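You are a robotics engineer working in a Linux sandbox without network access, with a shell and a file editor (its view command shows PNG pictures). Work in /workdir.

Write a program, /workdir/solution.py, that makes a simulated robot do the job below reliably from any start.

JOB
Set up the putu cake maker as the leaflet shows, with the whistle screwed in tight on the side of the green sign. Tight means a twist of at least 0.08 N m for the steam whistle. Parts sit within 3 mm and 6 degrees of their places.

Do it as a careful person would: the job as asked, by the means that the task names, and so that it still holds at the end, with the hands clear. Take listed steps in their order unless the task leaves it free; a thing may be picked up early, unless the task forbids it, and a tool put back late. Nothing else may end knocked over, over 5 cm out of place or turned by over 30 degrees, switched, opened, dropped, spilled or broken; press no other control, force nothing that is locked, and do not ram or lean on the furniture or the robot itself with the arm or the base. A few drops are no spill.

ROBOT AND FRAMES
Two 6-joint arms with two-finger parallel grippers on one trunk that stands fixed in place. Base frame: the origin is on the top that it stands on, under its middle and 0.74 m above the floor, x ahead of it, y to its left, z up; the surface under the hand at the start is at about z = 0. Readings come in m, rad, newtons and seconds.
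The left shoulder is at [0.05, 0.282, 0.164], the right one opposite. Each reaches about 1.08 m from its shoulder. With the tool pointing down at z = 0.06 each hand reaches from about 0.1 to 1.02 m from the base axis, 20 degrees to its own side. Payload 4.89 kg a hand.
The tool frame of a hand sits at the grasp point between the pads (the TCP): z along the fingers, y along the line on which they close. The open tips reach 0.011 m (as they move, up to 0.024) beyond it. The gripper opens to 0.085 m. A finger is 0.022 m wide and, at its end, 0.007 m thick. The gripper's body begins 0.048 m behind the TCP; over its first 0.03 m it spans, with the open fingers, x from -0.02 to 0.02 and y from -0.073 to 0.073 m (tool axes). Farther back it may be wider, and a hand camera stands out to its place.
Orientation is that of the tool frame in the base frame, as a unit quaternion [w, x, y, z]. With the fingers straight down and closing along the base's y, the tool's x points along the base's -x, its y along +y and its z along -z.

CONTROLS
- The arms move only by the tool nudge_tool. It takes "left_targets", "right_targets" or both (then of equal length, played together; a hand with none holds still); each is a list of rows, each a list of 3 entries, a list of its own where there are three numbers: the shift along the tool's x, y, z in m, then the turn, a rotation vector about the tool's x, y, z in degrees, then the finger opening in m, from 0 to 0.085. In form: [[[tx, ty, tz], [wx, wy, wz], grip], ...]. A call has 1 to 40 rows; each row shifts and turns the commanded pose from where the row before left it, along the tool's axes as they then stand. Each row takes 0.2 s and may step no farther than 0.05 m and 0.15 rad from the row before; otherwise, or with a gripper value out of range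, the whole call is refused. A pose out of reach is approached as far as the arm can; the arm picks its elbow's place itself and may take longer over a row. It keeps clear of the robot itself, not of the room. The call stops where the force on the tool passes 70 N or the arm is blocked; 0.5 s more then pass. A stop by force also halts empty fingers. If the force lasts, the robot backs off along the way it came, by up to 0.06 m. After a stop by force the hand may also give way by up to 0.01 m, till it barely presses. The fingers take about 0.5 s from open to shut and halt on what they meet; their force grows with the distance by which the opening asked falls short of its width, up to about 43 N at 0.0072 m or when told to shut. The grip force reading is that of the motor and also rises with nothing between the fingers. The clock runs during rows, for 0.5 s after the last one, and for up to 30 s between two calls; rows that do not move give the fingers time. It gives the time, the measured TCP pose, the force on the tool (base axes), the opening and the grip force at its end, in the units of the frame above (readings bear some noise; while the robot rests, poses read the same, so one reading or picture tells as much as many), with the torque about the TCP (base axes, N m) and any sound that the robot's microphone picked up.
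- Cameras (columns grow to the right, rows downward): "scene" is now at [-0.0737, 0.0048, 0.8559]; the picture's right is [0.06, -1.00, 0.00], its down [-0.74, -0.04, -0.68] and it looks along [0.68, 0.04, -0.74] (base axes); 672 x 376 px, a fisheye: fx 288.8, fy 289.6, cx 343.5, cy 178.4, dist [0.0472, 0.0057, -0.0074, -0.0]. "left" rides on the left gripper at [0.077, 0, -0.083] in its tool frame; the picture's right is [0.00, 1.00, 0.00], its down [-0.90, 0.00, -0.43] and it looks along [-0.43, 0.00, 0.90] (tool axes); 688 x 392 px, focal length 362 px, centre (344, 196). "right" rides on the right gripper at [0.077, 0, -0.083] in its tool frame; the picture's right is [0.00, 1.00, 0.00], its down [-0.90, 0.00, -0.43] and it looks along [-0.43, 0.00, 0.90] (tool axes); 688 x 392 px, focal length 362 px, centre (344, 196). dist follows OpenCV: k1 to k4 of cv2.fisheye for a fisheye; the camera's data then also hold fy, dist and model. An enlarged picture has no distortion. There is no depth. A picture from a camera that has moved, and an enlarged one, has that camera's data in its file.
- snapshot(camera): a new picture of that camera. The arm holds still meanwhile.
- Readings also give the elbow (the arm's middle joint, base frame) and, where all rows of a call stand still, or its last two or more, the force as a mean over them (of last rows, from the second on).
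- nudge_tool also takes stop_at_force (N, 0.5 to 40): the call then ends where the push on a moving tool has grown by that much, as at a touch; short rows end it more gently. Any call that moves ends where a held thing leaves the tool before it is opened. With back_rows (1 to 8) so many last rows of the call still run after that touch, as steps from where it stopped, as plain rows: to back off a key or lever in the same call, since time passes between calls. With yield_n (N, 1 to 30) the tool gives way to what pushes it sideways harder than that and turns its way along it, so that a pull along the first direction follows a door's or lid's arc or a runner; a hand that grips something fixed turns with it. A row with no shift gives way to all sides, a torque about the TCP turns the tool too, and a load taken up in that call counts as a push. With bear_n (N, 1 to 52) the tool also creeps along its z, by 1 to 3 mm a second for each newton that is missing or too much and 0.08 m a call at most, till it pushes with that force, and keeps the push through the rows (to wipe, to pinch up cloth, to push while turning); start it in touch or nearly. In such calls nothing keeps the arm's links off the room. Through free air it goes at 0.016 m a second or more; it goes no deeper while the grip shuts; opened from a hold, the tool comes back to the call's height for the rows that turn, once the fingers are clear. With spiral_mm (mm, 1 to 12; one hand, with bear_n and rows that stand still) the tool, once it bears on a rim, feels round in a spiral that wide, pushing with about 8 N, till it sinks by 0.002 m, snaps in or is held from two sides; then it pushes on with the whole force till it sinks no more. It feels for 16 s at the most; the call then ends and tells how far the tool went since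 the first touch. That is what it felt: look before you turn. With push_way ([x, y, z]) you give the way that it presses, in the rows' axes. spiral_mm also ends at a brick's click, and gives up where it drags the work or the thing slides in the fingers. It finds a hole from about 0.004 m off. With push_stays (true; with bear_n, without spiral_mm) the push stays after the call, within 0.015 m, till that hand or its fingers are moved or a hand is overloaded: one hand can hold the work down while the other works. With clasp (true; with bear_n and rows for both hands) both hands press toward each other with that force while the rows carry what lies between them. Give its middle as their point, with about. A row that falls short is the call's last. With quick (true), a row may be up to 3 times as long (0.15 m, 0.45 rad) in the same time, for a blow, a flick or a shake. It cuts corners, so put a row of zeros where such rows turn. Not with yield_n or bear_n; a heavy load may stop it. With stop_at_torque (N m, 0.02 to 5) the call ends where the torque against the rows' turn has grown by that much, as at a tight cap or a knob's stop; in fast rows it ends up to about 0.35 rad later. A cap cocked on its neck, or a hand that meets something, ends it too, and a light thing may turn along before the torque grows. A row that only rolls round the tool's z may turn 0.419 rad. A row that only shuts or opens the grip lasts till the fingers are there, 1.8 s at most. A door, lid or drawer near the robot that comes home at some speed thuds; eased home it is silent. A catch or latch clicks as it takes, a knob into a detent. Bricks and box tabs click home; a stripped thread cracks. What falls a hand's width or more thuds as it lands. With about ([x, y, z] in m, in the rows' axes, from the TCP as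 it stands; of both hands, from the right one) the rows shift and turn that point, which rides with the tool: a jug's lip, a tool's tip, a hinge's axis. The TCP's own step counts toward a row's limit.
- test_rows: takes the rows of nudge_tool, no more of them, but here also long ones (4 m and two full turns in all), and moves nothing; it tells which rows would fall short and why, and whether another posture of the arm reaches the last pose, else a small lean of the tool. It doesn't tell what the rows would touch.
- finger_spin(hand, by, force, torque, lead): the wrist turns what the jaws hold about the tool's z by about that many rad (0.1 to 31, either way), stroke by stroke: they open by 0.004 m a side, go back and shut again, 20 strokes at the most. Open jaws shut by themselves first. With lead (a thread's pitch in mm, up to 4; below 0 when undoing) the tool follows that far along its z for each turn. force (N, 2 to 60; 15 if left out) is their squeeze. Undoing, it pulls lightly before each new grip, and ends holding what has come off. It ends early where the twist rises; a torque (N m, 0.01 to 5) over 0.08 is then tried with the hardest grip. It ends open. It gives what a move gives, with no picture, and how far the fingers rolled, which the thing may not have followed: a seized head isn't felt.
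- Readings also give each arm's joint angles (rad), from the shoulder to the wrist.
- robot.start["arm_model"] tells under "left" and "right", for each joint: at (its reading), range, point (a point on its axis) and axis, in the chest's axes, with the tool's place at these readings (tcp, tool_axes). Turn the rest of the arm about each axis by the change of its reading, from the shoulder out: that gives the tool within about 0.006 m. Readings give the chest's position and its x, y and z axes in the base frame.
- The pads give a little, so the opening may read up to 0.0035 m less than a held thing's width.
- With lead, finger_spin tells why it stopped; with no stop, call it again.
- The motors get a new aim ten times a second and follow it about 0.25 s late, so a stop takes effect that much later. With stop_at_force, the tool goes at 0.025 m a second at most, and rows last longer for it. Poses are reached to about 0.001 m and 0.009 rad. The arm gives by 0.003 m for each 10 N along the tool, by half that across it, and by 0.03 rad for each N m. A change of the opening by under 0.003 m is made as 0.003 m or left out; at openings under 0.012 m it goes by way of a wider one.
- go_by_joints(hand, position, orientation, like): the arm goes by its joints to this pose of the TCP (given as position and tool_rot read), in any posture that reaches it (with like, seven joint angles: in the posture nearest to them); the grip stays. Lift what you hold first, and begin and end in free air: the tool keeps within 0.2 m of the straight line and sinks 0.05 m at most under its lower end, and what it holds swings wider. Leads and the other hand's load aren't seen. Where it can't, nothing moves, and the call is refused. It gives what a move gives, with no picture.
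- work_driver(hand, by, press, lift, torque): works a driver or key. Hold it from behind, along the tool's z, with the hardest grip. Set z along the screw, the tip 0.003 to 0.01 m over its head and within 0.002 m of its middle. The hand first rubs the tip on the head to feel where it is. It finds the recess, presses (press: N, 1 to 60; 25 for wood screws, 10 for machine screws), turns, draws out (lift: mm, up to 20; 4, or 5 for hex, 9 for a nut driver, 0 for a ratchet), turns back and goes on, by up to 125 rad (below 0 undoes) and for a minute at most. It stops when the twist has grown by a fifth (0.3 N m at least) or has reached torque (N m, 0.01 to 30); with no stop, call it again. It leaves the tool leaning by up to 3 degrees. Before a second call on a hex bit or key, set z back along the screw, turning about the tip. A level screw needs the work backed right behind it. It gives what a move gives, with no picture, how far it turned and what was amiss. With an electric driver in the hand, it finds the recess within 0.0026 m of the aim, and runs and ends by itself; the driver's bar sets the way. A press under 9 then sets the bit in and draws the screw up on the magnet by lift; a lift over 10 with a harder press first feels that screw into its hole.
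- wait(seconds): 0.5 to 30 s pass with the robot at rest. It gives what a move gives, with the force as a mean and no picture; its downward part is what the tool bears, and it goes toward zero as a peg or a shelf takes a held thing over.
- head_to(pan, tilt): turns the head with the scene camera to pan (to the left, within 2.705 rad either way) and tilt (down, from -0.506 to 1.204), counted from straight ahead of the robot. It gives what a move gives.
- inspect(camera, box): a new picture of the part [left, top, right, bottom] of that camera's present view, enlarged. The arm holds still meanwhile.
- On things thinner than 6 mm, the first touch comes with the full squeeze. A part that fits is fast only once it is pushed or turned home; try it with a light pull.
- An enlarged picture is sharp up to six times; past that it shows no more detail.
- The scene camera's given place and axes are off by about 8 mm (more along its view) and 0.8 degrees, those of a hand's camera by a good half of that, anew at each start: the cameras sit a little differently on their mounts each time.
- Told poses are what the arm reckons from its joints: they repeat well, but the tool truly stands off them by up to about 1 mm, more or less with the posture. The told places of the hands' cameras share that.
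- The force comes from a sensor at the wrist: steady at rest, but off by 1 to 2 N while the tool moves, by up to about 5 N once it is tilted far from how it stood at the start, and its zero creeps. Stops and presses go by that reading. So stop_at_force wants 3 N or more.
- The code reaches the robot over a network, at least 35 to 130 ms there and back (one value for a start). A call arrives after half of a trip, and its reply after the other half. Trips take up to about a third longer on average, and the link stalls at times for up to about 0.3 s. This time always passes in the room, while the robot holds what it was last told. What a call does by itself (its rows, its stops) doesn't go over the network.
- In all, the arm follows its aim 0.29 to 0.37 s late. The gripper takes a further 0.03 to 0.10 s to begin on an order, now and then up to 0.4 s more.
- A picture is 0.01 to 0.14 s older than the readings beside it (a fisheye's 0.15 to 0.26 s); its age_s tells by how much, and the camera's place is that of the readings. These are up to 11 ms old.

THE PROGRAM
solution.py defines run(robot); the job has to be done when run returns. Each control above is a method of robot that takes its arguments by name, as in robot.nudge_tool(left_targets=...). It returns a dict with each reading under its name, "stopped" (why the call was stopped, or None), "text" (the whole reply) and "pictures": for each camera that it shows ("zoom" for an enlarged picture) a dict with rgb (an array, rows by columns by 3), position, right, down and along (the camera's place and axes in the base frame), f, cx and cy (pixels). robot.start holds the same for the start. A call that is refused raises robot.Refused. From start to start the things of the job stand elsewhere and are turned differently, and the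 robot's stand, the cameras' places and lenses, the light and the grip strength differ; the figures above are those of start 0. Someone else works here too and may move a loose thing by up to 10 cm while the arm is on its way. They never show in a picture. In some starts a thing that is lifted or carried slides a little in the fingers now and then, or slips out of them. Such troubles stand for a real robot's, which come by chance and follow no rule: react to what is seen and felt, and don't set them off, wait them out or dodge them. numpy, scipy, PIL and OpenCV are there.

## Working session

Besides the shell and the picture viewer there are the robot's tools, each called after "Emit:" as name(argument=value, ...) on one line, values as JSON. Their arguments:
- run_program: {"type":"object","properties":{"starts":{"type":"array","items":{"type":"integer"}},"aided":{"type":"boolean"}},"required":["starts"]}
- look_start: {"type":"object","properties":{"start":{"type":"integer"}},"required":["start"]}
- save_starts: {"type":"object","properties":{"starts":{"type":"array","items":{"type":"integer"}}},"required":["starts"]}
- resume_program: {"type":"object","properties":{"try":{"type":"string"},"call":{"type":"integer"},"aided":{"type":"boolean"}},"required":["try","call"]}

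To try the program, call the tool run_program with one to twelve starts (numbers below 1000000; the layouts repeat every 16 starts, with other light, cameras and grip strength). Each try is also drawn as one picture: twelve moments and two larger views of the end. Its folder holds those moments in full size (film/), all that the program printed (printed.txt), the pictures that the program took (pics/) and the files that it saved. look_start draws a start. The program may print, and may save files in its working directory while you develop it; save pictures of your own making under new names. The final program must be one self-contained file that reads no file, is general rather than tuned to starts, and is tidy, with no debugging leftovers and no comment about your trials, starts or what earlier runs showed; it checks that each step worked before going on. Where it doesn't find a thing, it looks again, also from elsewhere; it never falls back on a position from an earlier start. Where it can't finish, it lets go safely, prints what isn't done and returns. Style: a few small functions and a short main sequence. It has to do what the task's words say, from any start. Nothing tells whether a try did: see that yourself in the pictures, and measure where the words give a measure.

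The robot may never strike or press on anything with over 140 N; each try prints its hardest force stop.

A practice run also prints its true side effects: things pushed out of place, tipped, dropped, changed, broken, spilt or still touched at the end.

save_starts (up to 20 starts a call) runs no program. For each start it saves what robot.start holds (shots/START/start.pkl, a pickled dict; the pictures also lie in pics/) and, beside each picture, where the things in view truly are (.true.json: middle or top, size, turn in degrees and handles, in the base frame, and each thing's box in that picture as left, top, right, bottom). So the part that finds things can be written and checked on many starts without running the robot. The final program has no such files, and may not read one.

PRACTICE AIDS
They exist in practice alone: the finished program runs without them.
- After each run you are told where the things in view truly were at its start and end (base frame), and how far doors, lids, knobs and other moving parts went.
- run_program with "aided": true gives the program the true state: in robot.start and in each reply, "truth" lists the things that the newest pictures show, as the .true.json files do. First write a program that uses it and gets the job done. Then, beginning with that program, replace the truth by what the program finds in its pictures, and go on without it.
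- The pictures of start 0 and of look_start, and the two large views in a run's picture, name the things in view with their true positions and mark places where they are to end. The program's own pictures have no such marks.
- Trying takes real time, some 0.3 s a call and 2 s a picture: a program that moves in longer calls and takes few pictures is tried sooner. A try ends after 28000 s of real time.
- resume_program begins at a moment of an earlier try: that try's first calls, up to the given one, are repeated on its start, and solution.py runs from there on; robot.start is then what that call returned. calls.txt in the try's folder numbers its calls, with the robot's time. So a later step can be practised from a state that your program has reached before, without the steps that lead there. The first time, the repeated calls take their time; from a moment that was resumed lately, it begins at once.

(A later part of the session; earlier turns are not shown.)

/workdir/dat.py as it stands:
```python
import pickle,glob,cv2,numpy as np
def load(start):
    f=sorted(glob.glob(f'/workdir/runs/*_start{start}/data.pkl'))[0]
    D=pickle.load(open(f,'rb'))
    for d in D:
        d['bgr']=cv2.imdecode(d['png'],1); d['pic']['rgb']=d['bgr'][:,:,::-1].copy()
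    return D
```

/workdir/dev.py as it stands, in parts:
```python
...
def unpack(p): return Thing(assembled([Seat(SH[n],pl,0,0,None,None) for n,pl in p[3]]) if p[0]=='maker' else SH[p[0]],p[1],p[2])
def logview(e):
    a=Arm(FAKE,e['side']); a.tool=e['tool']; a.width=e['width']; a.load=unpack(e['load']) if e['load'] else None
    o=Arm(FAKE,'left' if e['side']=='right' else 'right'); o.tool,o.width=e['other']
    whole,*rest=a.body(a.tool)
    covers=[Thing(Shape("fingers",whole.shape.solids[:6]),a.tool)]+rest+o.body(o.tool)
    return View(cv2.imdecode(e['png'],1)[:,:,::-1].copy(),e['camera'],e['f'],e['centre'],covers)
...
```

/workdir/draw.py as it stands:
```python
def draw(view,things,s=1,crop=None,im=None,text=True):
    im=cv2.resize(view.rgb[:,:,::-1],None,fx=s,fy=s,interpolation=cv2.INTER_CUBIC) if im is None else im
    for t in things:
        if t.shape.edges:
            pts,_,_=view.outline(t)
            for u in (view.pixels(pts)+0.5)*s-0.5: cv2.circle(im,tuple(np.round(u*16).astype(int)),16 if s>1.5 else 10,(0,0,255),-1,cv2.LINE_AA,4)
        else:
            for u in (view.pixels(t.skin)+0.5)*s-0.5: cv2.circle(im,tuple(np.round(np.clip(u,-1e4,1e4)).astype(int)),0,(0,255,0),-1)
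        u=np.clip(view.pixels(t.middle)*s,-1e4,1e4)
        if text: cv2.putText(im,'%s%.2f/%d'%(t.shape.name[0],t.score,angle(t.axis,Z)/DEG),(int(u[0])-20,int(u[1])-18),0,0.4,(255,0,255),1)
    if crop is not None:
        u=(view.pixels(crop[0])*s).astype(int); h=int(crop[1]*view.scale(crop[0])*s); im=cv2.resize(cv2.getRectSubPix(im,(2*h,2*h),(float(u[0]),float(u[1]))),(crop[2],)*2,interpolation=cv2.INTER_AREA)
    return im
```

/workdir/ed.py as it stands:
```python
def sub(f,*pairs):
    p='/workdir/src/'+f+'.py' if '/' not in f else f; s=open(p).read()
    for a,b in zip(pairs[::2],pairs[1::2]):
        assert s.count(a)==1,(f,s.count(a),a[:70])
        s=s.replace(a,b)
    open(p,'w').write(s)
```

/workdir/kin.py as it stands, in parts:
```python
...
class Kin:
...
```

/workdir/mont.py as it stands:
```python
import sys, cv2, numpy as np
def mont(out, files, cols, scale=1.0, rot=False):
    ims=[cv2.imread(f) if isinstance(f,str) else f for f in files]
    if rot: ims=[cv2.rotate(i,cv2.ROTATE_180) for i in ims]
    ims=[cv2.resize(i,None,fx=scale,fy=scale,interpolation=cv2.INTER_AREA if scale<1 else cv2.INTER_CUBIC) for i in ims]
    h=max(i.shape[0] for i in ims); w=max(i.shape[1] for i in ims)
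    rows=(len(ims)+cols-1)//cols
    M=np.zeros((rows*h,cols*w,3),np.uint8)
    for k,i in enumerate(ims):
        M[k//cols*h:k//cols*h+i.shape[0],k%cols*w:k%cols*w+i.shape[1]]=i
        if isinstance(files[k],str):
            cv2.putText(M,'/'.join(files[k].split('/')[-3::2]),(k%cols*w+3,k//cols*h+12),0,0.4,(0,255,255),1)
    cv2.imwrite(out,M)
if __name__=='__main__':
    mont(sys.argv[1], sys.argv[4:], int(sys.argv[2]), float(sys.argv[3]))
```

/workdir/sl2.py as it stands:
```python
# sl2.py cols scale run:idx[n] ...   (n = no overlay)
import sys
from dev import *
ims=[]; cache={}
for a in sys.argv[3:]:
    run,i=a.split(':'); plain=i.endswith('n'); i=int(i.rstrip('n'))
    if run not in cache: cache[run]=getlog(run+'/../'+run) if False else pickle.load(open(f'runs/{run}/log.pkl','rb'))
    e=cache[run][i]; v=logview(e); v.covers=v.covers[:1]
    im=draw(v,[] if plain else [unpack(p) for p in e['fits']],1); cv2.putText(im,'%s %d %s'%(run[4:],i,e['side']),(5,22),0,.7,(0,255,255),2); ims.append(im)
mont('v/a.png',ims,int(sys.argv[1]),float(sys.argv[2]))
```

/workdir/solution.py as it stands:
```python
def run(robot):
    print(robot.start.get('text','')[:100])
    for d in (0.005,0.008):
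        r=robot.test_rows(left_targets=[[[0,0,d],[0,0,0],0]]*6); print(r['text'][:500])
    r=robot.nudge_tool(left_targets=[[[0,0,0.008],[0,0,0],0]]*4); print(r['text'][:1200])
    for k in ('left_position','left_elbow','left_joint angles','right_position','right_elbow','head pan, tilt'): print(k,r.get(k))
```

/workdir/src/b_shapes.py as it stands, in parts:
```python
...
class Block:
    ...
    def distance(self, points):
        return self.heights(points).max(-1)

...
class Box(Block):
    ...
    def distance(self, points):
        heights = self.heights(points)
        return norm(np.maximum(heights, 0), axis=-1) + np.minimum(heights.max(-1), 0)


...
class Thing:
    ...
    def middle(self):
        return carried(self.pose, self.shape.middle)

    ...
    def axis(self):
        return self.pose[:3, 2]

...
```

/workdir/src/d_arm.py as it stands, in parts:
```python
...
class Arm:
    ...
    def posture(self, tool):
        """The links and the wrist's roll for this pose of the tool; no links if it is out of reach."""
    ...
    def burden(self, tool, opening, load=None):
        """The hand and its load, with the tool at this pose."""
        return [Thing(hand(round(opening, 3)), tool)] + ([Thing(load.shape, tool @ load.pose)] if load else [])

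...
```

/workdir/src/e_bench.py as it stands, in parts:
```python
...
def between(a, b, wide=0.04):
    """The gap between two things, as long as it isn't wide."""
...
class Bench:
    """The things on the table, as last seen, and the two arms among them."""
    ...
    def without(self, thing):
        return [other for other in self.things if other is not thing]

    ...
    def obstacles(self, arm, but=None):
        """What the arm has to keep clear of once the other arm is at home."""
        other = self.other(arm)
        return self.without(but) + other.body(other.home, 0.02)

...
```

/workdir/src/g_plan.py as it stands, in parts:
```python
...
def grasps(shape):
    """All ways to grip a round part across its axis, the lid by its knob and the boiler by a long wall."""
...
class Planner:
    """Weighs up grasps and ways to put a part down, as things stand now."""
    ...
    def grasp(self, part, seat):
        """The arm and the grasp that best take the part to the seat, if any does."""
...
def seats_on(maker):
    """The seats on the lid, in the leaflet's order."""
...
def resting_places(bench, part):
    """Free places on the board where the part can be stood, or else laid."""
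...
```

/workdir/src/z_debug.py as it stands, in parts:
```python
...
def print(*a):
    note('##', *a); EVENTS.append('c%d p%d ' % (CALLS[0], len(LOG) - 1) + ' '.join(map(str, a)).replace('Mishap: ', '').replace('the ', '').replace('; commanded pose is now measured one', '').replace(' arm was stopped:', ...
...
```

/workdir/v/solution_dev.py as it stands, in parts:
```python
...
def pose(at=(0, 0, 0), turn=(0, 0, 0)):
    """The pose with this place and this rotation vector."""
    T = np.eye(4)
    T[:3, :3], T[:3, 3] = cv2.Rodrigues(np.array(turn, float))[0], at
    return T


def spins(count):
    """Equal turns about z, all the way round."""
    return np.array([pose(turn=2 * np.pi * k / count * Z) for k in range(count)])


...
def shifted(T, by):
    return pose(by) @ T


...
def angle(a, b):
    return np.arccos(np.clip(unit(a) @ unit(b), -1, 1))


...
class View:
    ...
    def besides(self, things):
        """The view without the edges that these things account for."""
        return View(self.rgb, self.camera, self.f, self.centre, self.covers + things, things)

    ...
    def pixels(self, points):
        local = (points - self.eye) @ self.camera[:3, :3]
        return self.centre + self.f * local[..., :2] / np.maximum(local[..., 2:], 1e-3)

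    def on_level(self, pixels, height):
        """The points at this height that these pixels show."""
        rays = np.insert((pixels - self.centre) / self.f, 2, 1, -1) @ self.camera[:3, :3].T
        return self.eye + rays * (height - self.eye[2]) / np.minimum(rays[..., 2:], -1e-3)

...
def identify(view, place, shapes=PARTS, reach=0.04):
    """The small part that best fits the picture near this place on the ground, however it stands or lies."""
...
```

View /workdir/v/a.png

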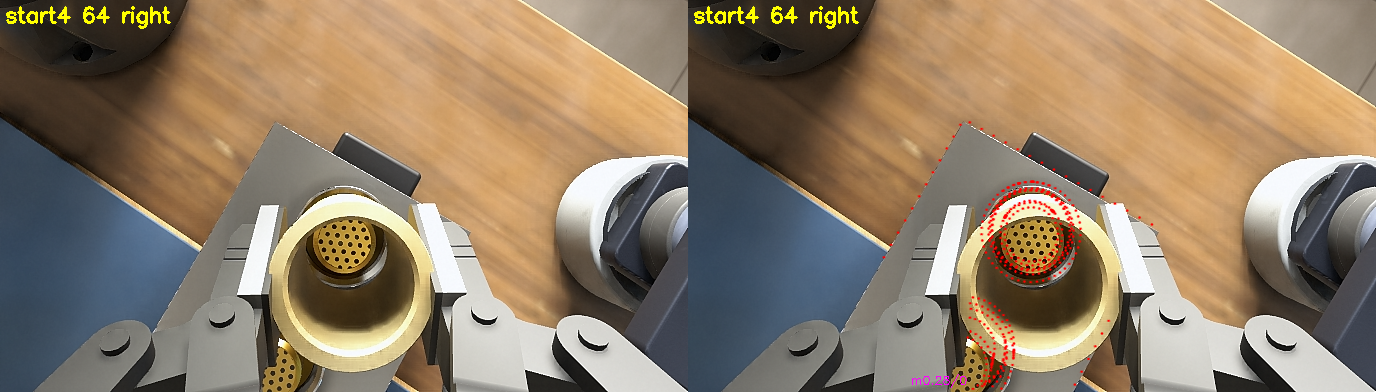

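```bash
cd /workdir && export OMP_NUM_THREADS=1 && cat > t30.py <<'E'
from kin import *
e=pickle.load(open('runs/028_start13/log.pkl','rb'))[-1]
r=Kin(13); b=Bench(r); b.things=[unpack(p) for p in e['things']]; b.maker=[t for t in b.things if t.shape.name=='maker'][0]
w,=b.all(WHISTLE); print(w.middle.round(3),w.axis.round(2),w.score,sorted((round(between(w,t,.1)*1e3),t.shape.name) for t in b.without(w)+[MAST])[:3])
seat=seats_on(b.maker)[0]
for tgt in chain([seat],resting_places(b,w)):
    t0=time.time(); g=Planner(b,w).grasp(w,tgt); print(tgt.place.round(3),g and (g[0].side,angle((w.pose@g[1].pose)[:3,2],-Z)/DEG),'%.1f s'%(time.time()-t0))
E
python3 t30.py; grep -n "identify\|scanned" runs/028_start13/log.txt | sed -n '22,75p' | grep -n "scanned\|whistle.*score 0\.[3-9]" | cut -c1-170
```

```text
[ 0.097 -0.131  0.002] [-0.93 -0.36  0.07] 0.4647703349574702 [(5, 'maker'), (39, 'board'), (85, 'mast')]
[ 0.    -0.04  -0.009] None 0.6 s
[0.02  0.06  0.012] None 0.4 s
[0.02  0.06  0.012] None 1.6 s
4:29:c52 t81 p27 scanned [365. 251.  -0.] mmmmnnnnssssw
5:58:c87 t165 p35 identify [ 302. -344.   16.] -> whistle [ 295.5 -339.9   48.2] tilt 1 yaw 0.0 score 0.34 err [ 0.5  0.1 -0.8] (true tilt 0)
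6:60:c90 t170 p36 identify [ 300. -340.   19.] -> whistle [ 297.8 -339.9   46.6] tilt 5 yaw -0.1 score 0.39 err [ 2.8  0.1 -2.4] (true tilt 0)
10:77:c113 t199 p42 scanned [200. -38.   0.] mmmmnnnnssss
11:79:c117 t208 p44 identify [  81. -137.   13.] -> whistle [ 101.  -126.7   20.4] tilt 94 yaw 23.2 score 0.31 err [ 3.   4.3 11.4] (true tilt 87)
17:85:c122 t208 p49 scanned [192. -38.  81.] mmmmnnnnssss
19:87:c126 t231 p51 scanned [ 200. -150.    0.] mmmmnnnnssss
23:92:c135 t241 p56 scanned [380. 220.   0.] mmmmnnnnssss
28:97:c144 t257 p61 scanned [ 380. -400.    0.] mmmmnnnnssss
30:99:c148 t276 p63 scanned [ 420. -100.    0.] mmmmnnnnssss
33:102:c155 t287 p66 scanned [200. 200.   0.] mmmmnnnnssss
35:104:c161 t300 p68 scanned [ 220. -420.    0.] mmmmnnnnssss
39:108:c167 t308 p72 scanned [ 550. -400.    0.] mmmmnnnnsssss
42:113:c175 t326 p76 scanned [400. 450.   0.] mmmmnnnnsssss
43:114:c181 t338 p78 identify [  80. -137.   13.] -> whistle [  98.1 -131.7   -0.4] tilt 87 yaw -154.5 score 0.31 err [ 0.1 -0.7 -9.4] (true tilt 87)
48:119:c185 t338 p82 scanned [100. -50.   0.] mmmmnnnnsssss
49:120:c188 t361 p83 scanned [ 400. -620.    0.] mmmmnnnnsssss
51:123:c193 t368 p86 identify [  78. -139.   13.] -> whistle [  97.5 -128.9    6.8] tilt 87 yaw -157.8 score 0.33 err [-0.5  2.1 -2.2] (true tilt 87)
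54:126:c196 t368 p89 identify [ 124. -115.   13.] -> whistle [  99.  -132.1    3.6] tilt 87 yaw -155.7 score 0.42 err [ 1.  -1.1 -5.4] (true tilt 87)
```

```bash
cd /workdir && export OMP_NUM_THREADS=1 && cat >> t30.py <<'E'
w.pose=shifted(w.pose,(0.0095-w.middle[2])*Z)
for tgt in chain([seat],resting_places(b,w)):
    t0=time.time(); g=Planner(b,w).grasp(w,tgt); print(tgt.place.round(3),g and (g[0].side,angle((w.pose@g[1].pose)[:3,2],-Z)/DEG),'%.1f s'%(time.time()-t0))
P=Planner(b,w); out=[]
for g in grasps(WHISTLE):
    T=w.pose@g.pose
    if angle(T[:3,2],-Z)<64*DEG:
        for a in b.arms:
            links,roll=a.posture(T)
            if links is None: continue
            c=[((t.distance(links.centres)-links.radii).min()*20-.12,'link-'+t.shape.name) for t in P.obstacles[a]+[MAST]]+[(between(a.burden(T,.033)[0],o),'hand-'+o.shape.name) for o in P.obstacles[a]+[MAST,TABLE]]
            out.append((round(min(c)[0]*1e3,1),min(c)[1],a.side,round(angle(T[:3,2],-Z)/DEG),round(roll,1)))
print(sorted(out)[::-1][:8])
print([ (t.shape.name,t.middle.round(3),round(t.score,2)) for t in b.all(STRAINER,MOULD)])
E
python3 t30.py | tail -5; python3 sl2.py 2 1 028_start13:44 028_start13:89 028_start13:42 028_start13:70
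```

```text
[ 0.    -0.04  -0.009] None 0.4 s
[0.02  0.06  0.012] None 0.4 s
[0.02  0.06  0.012] None 1.6 s
[(np.float64(-1.4), 'hand-table', 'right', 30, np.float64(1.0)), (np.float64(-1.4), 'hand-table', 'right', 30, np.float64(-2.1)), (np.float64(-4.2), 'hand-maker', 'right', 16, np.float64(0.8)), (np.float64(-4.3), 'hand-maker', 'right', 16, np.float64(-2.4)), (np.float64(-6.1), 'hand-table', 'right', 16, np.float64(0.8)), (np.float64(-6.3), 'hand-table', 'right', 39, np.float64(1.1)), (np.float64(-6.3), 'hand-table', 'right', 39, np.float64(-2.0)), (np.float64(-7.4), 'hand-table', 'right', 49, np.float64(1.2))]
[('mould', array([ 0.548, -0.405,  0.016]), np.float64(0.7)), ('mould', array([ 0.393, -0.347,  0.039]), np.float64(0.68)), ('mould', array([ 0.298, -0.425,  0.039]), np.float64(0.62)), ('mould', array([ 0.216, -0.303,  0.04 ]), np.float64(0.62)), ('strainer', array([0.376, 0.232, 0.021]), np.float64(0.57)), ('strainer', array([0.494, 0.186, 0.022]), np.float64(0.5)), ('strainer', array([0.211, 0.316, 0.021]), np.float64(0.58)), ('strainer', array([0.491, 0.269, 0.023]), np.float64(0.52)), ('strainer', array([ 0.529, -0.403,  0.029]), np.float64(0.43))]
```

View /workdir/v/a.png

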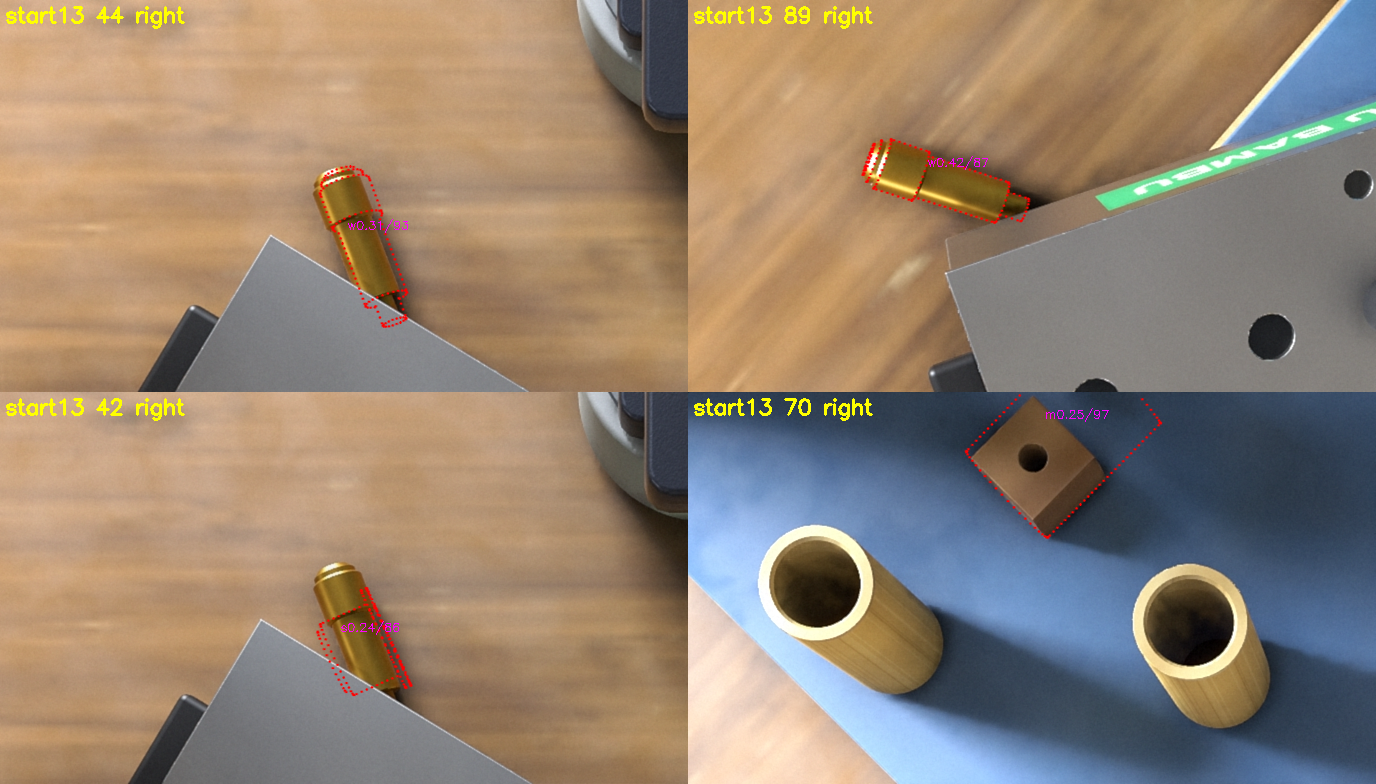

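```bash
cd /workdir && export OMP_NUM_THREADS=1 && cat > t31.py <<'E'
from dev import *
L=pickle.load(open('runs/028_start13/log.pkl','rb'))
true=np.array([.098,-.131,.009])
for i in (40,41,42,44,78,86,89):
    e=L[i]; v=logview(e); th=[unpack(p) for p in e['things'] if p[0]!='whistle']
    if e['about'] is None or norm((e['about']-true)[:2])>.06: continue
    place=v.on_level(v.pixels(e['about']),.013); t0=time.time()
    f=identify(v.besides(th),place); print(i,f.shape.name,'%.2f'%f.score,((f.middle-true)*1e3).round(1),f.axis.round(2),'%.1f s'%(time.time()-t0))
E
python3 t31.py; python3 - <<'E'
from ed import sub
sub('c_view','''        turns = [spin @ pose(turn=tilt * DEG * Y) for tilt in TILTS[shape] for spin in spins(16 if tilt % 180 else 1)]
''','''        turns = [spin @ pose(turn=tilt * DEG * Y) for tilt in TILTS[shape]
                 for spin in spins(1 if tilt % 180 == 0 else 16 if tilt < 80 else 40)]
''')
E
python3 t31.py
```

```text
42 whistle 0.53 [ 0.3 -0.3 -2. ] [-0.93 -0.36  0.06] 2.7 s
44 whistle 0.27 [ 3.   4.3 11.2] [-0.93 -0.36 -0.06] 3.0 s
78 whistle 0.39 [ 0.5 -0.7 -4.8] [-0.93 -0.36  0.05] 2.4 s
86 whistle 0.30 [ 4.4  4.6 11.7] [-0.93 -0.37 -0.02] 2.3 s
89 whistle 0.31 [ 4.4  4.7 12.6] [-0.93 -0.37 -0.02] 2.3 s
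42 whistle 0.27 [ 3.1  4.7 10.8] [-0.94 -0.35 -0.04] 2.1 s
44 whistle 0.48 [-0.  -1.1 -5.7] [-0.93 -0.36  0.07] 2.4 s
78 whistle 0.32 [-0.3 -0.  -5.7] [-0.95 -0.29  0.11] 2.5 s
86 whistle 0.25 [ 2.9  5.  12. ] [-0.95 -0.3  -0.02] 2.5 s
89 whistle 0.36 [ 0.4  0.9 -6.7] [-0.94 -0.35  0.03] 4.3 s
```

```bash
cd /workdir && ls && cat build.sh && wc -l src/*
```

```text
ba.pkl
ba0.pkl
ba1.pkl
body.py
body_survey.py
build.sh
cams.pkl
cams2.pkl
dat.py
dev.py
draw.py
e1.py
e2.py
e3.py
e4.py
e5.py
ed.py
explib.py
fdat.py
hd.py
held.pkl
k0.txt
k1.txt
kin.py
large.pkl
meas.pkl
mont.py
old
pics
prof
runs
shots
sl.py
sl2.py
solution.py
src
start0
t1.py
t10.py
t11.py
t12.py
t13.py
t14.py
t15.py
t16.py
t17.py
t18.py
t19.py
t2.py
t20.py
t21.py
t22.py
t23.py
t24.py
t25.py
t26.py
t27.pkl
t27.py
t28.py
t29.py
t3.py
t30.py
t31.py
t4.py
t5.py
t6.py
t7.py
t8.py
t9.py
tm.pkl
v
#!/bin/bash
# build.sh [final]
if [ "$1" = final ]; then cat /workdir/src/[a-y]*.py > /workdir/solution.py; else cat /workdir/src/*.py > /workdir/solution.py; fi
python3 -m pyflakes /workdir/solution.py 2>/dev/null; python3 -c "import ast;ast.parse(open('/workdir/solution.py').read())"; wc -l /workdir/solution.py
  112 src/a_geometry.py
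  281 src/b_shapes.py
  246 src/c_view.py
  152 src/d_arm.py
  137 src/e_bench.py
  140 src/f_survey.py
  145 src/g_plan.py
  128 src/h_steps.py
  131 src/i_job.py
   24 src/y_run.py
  101 src/z_debug.py
 1597 total
```

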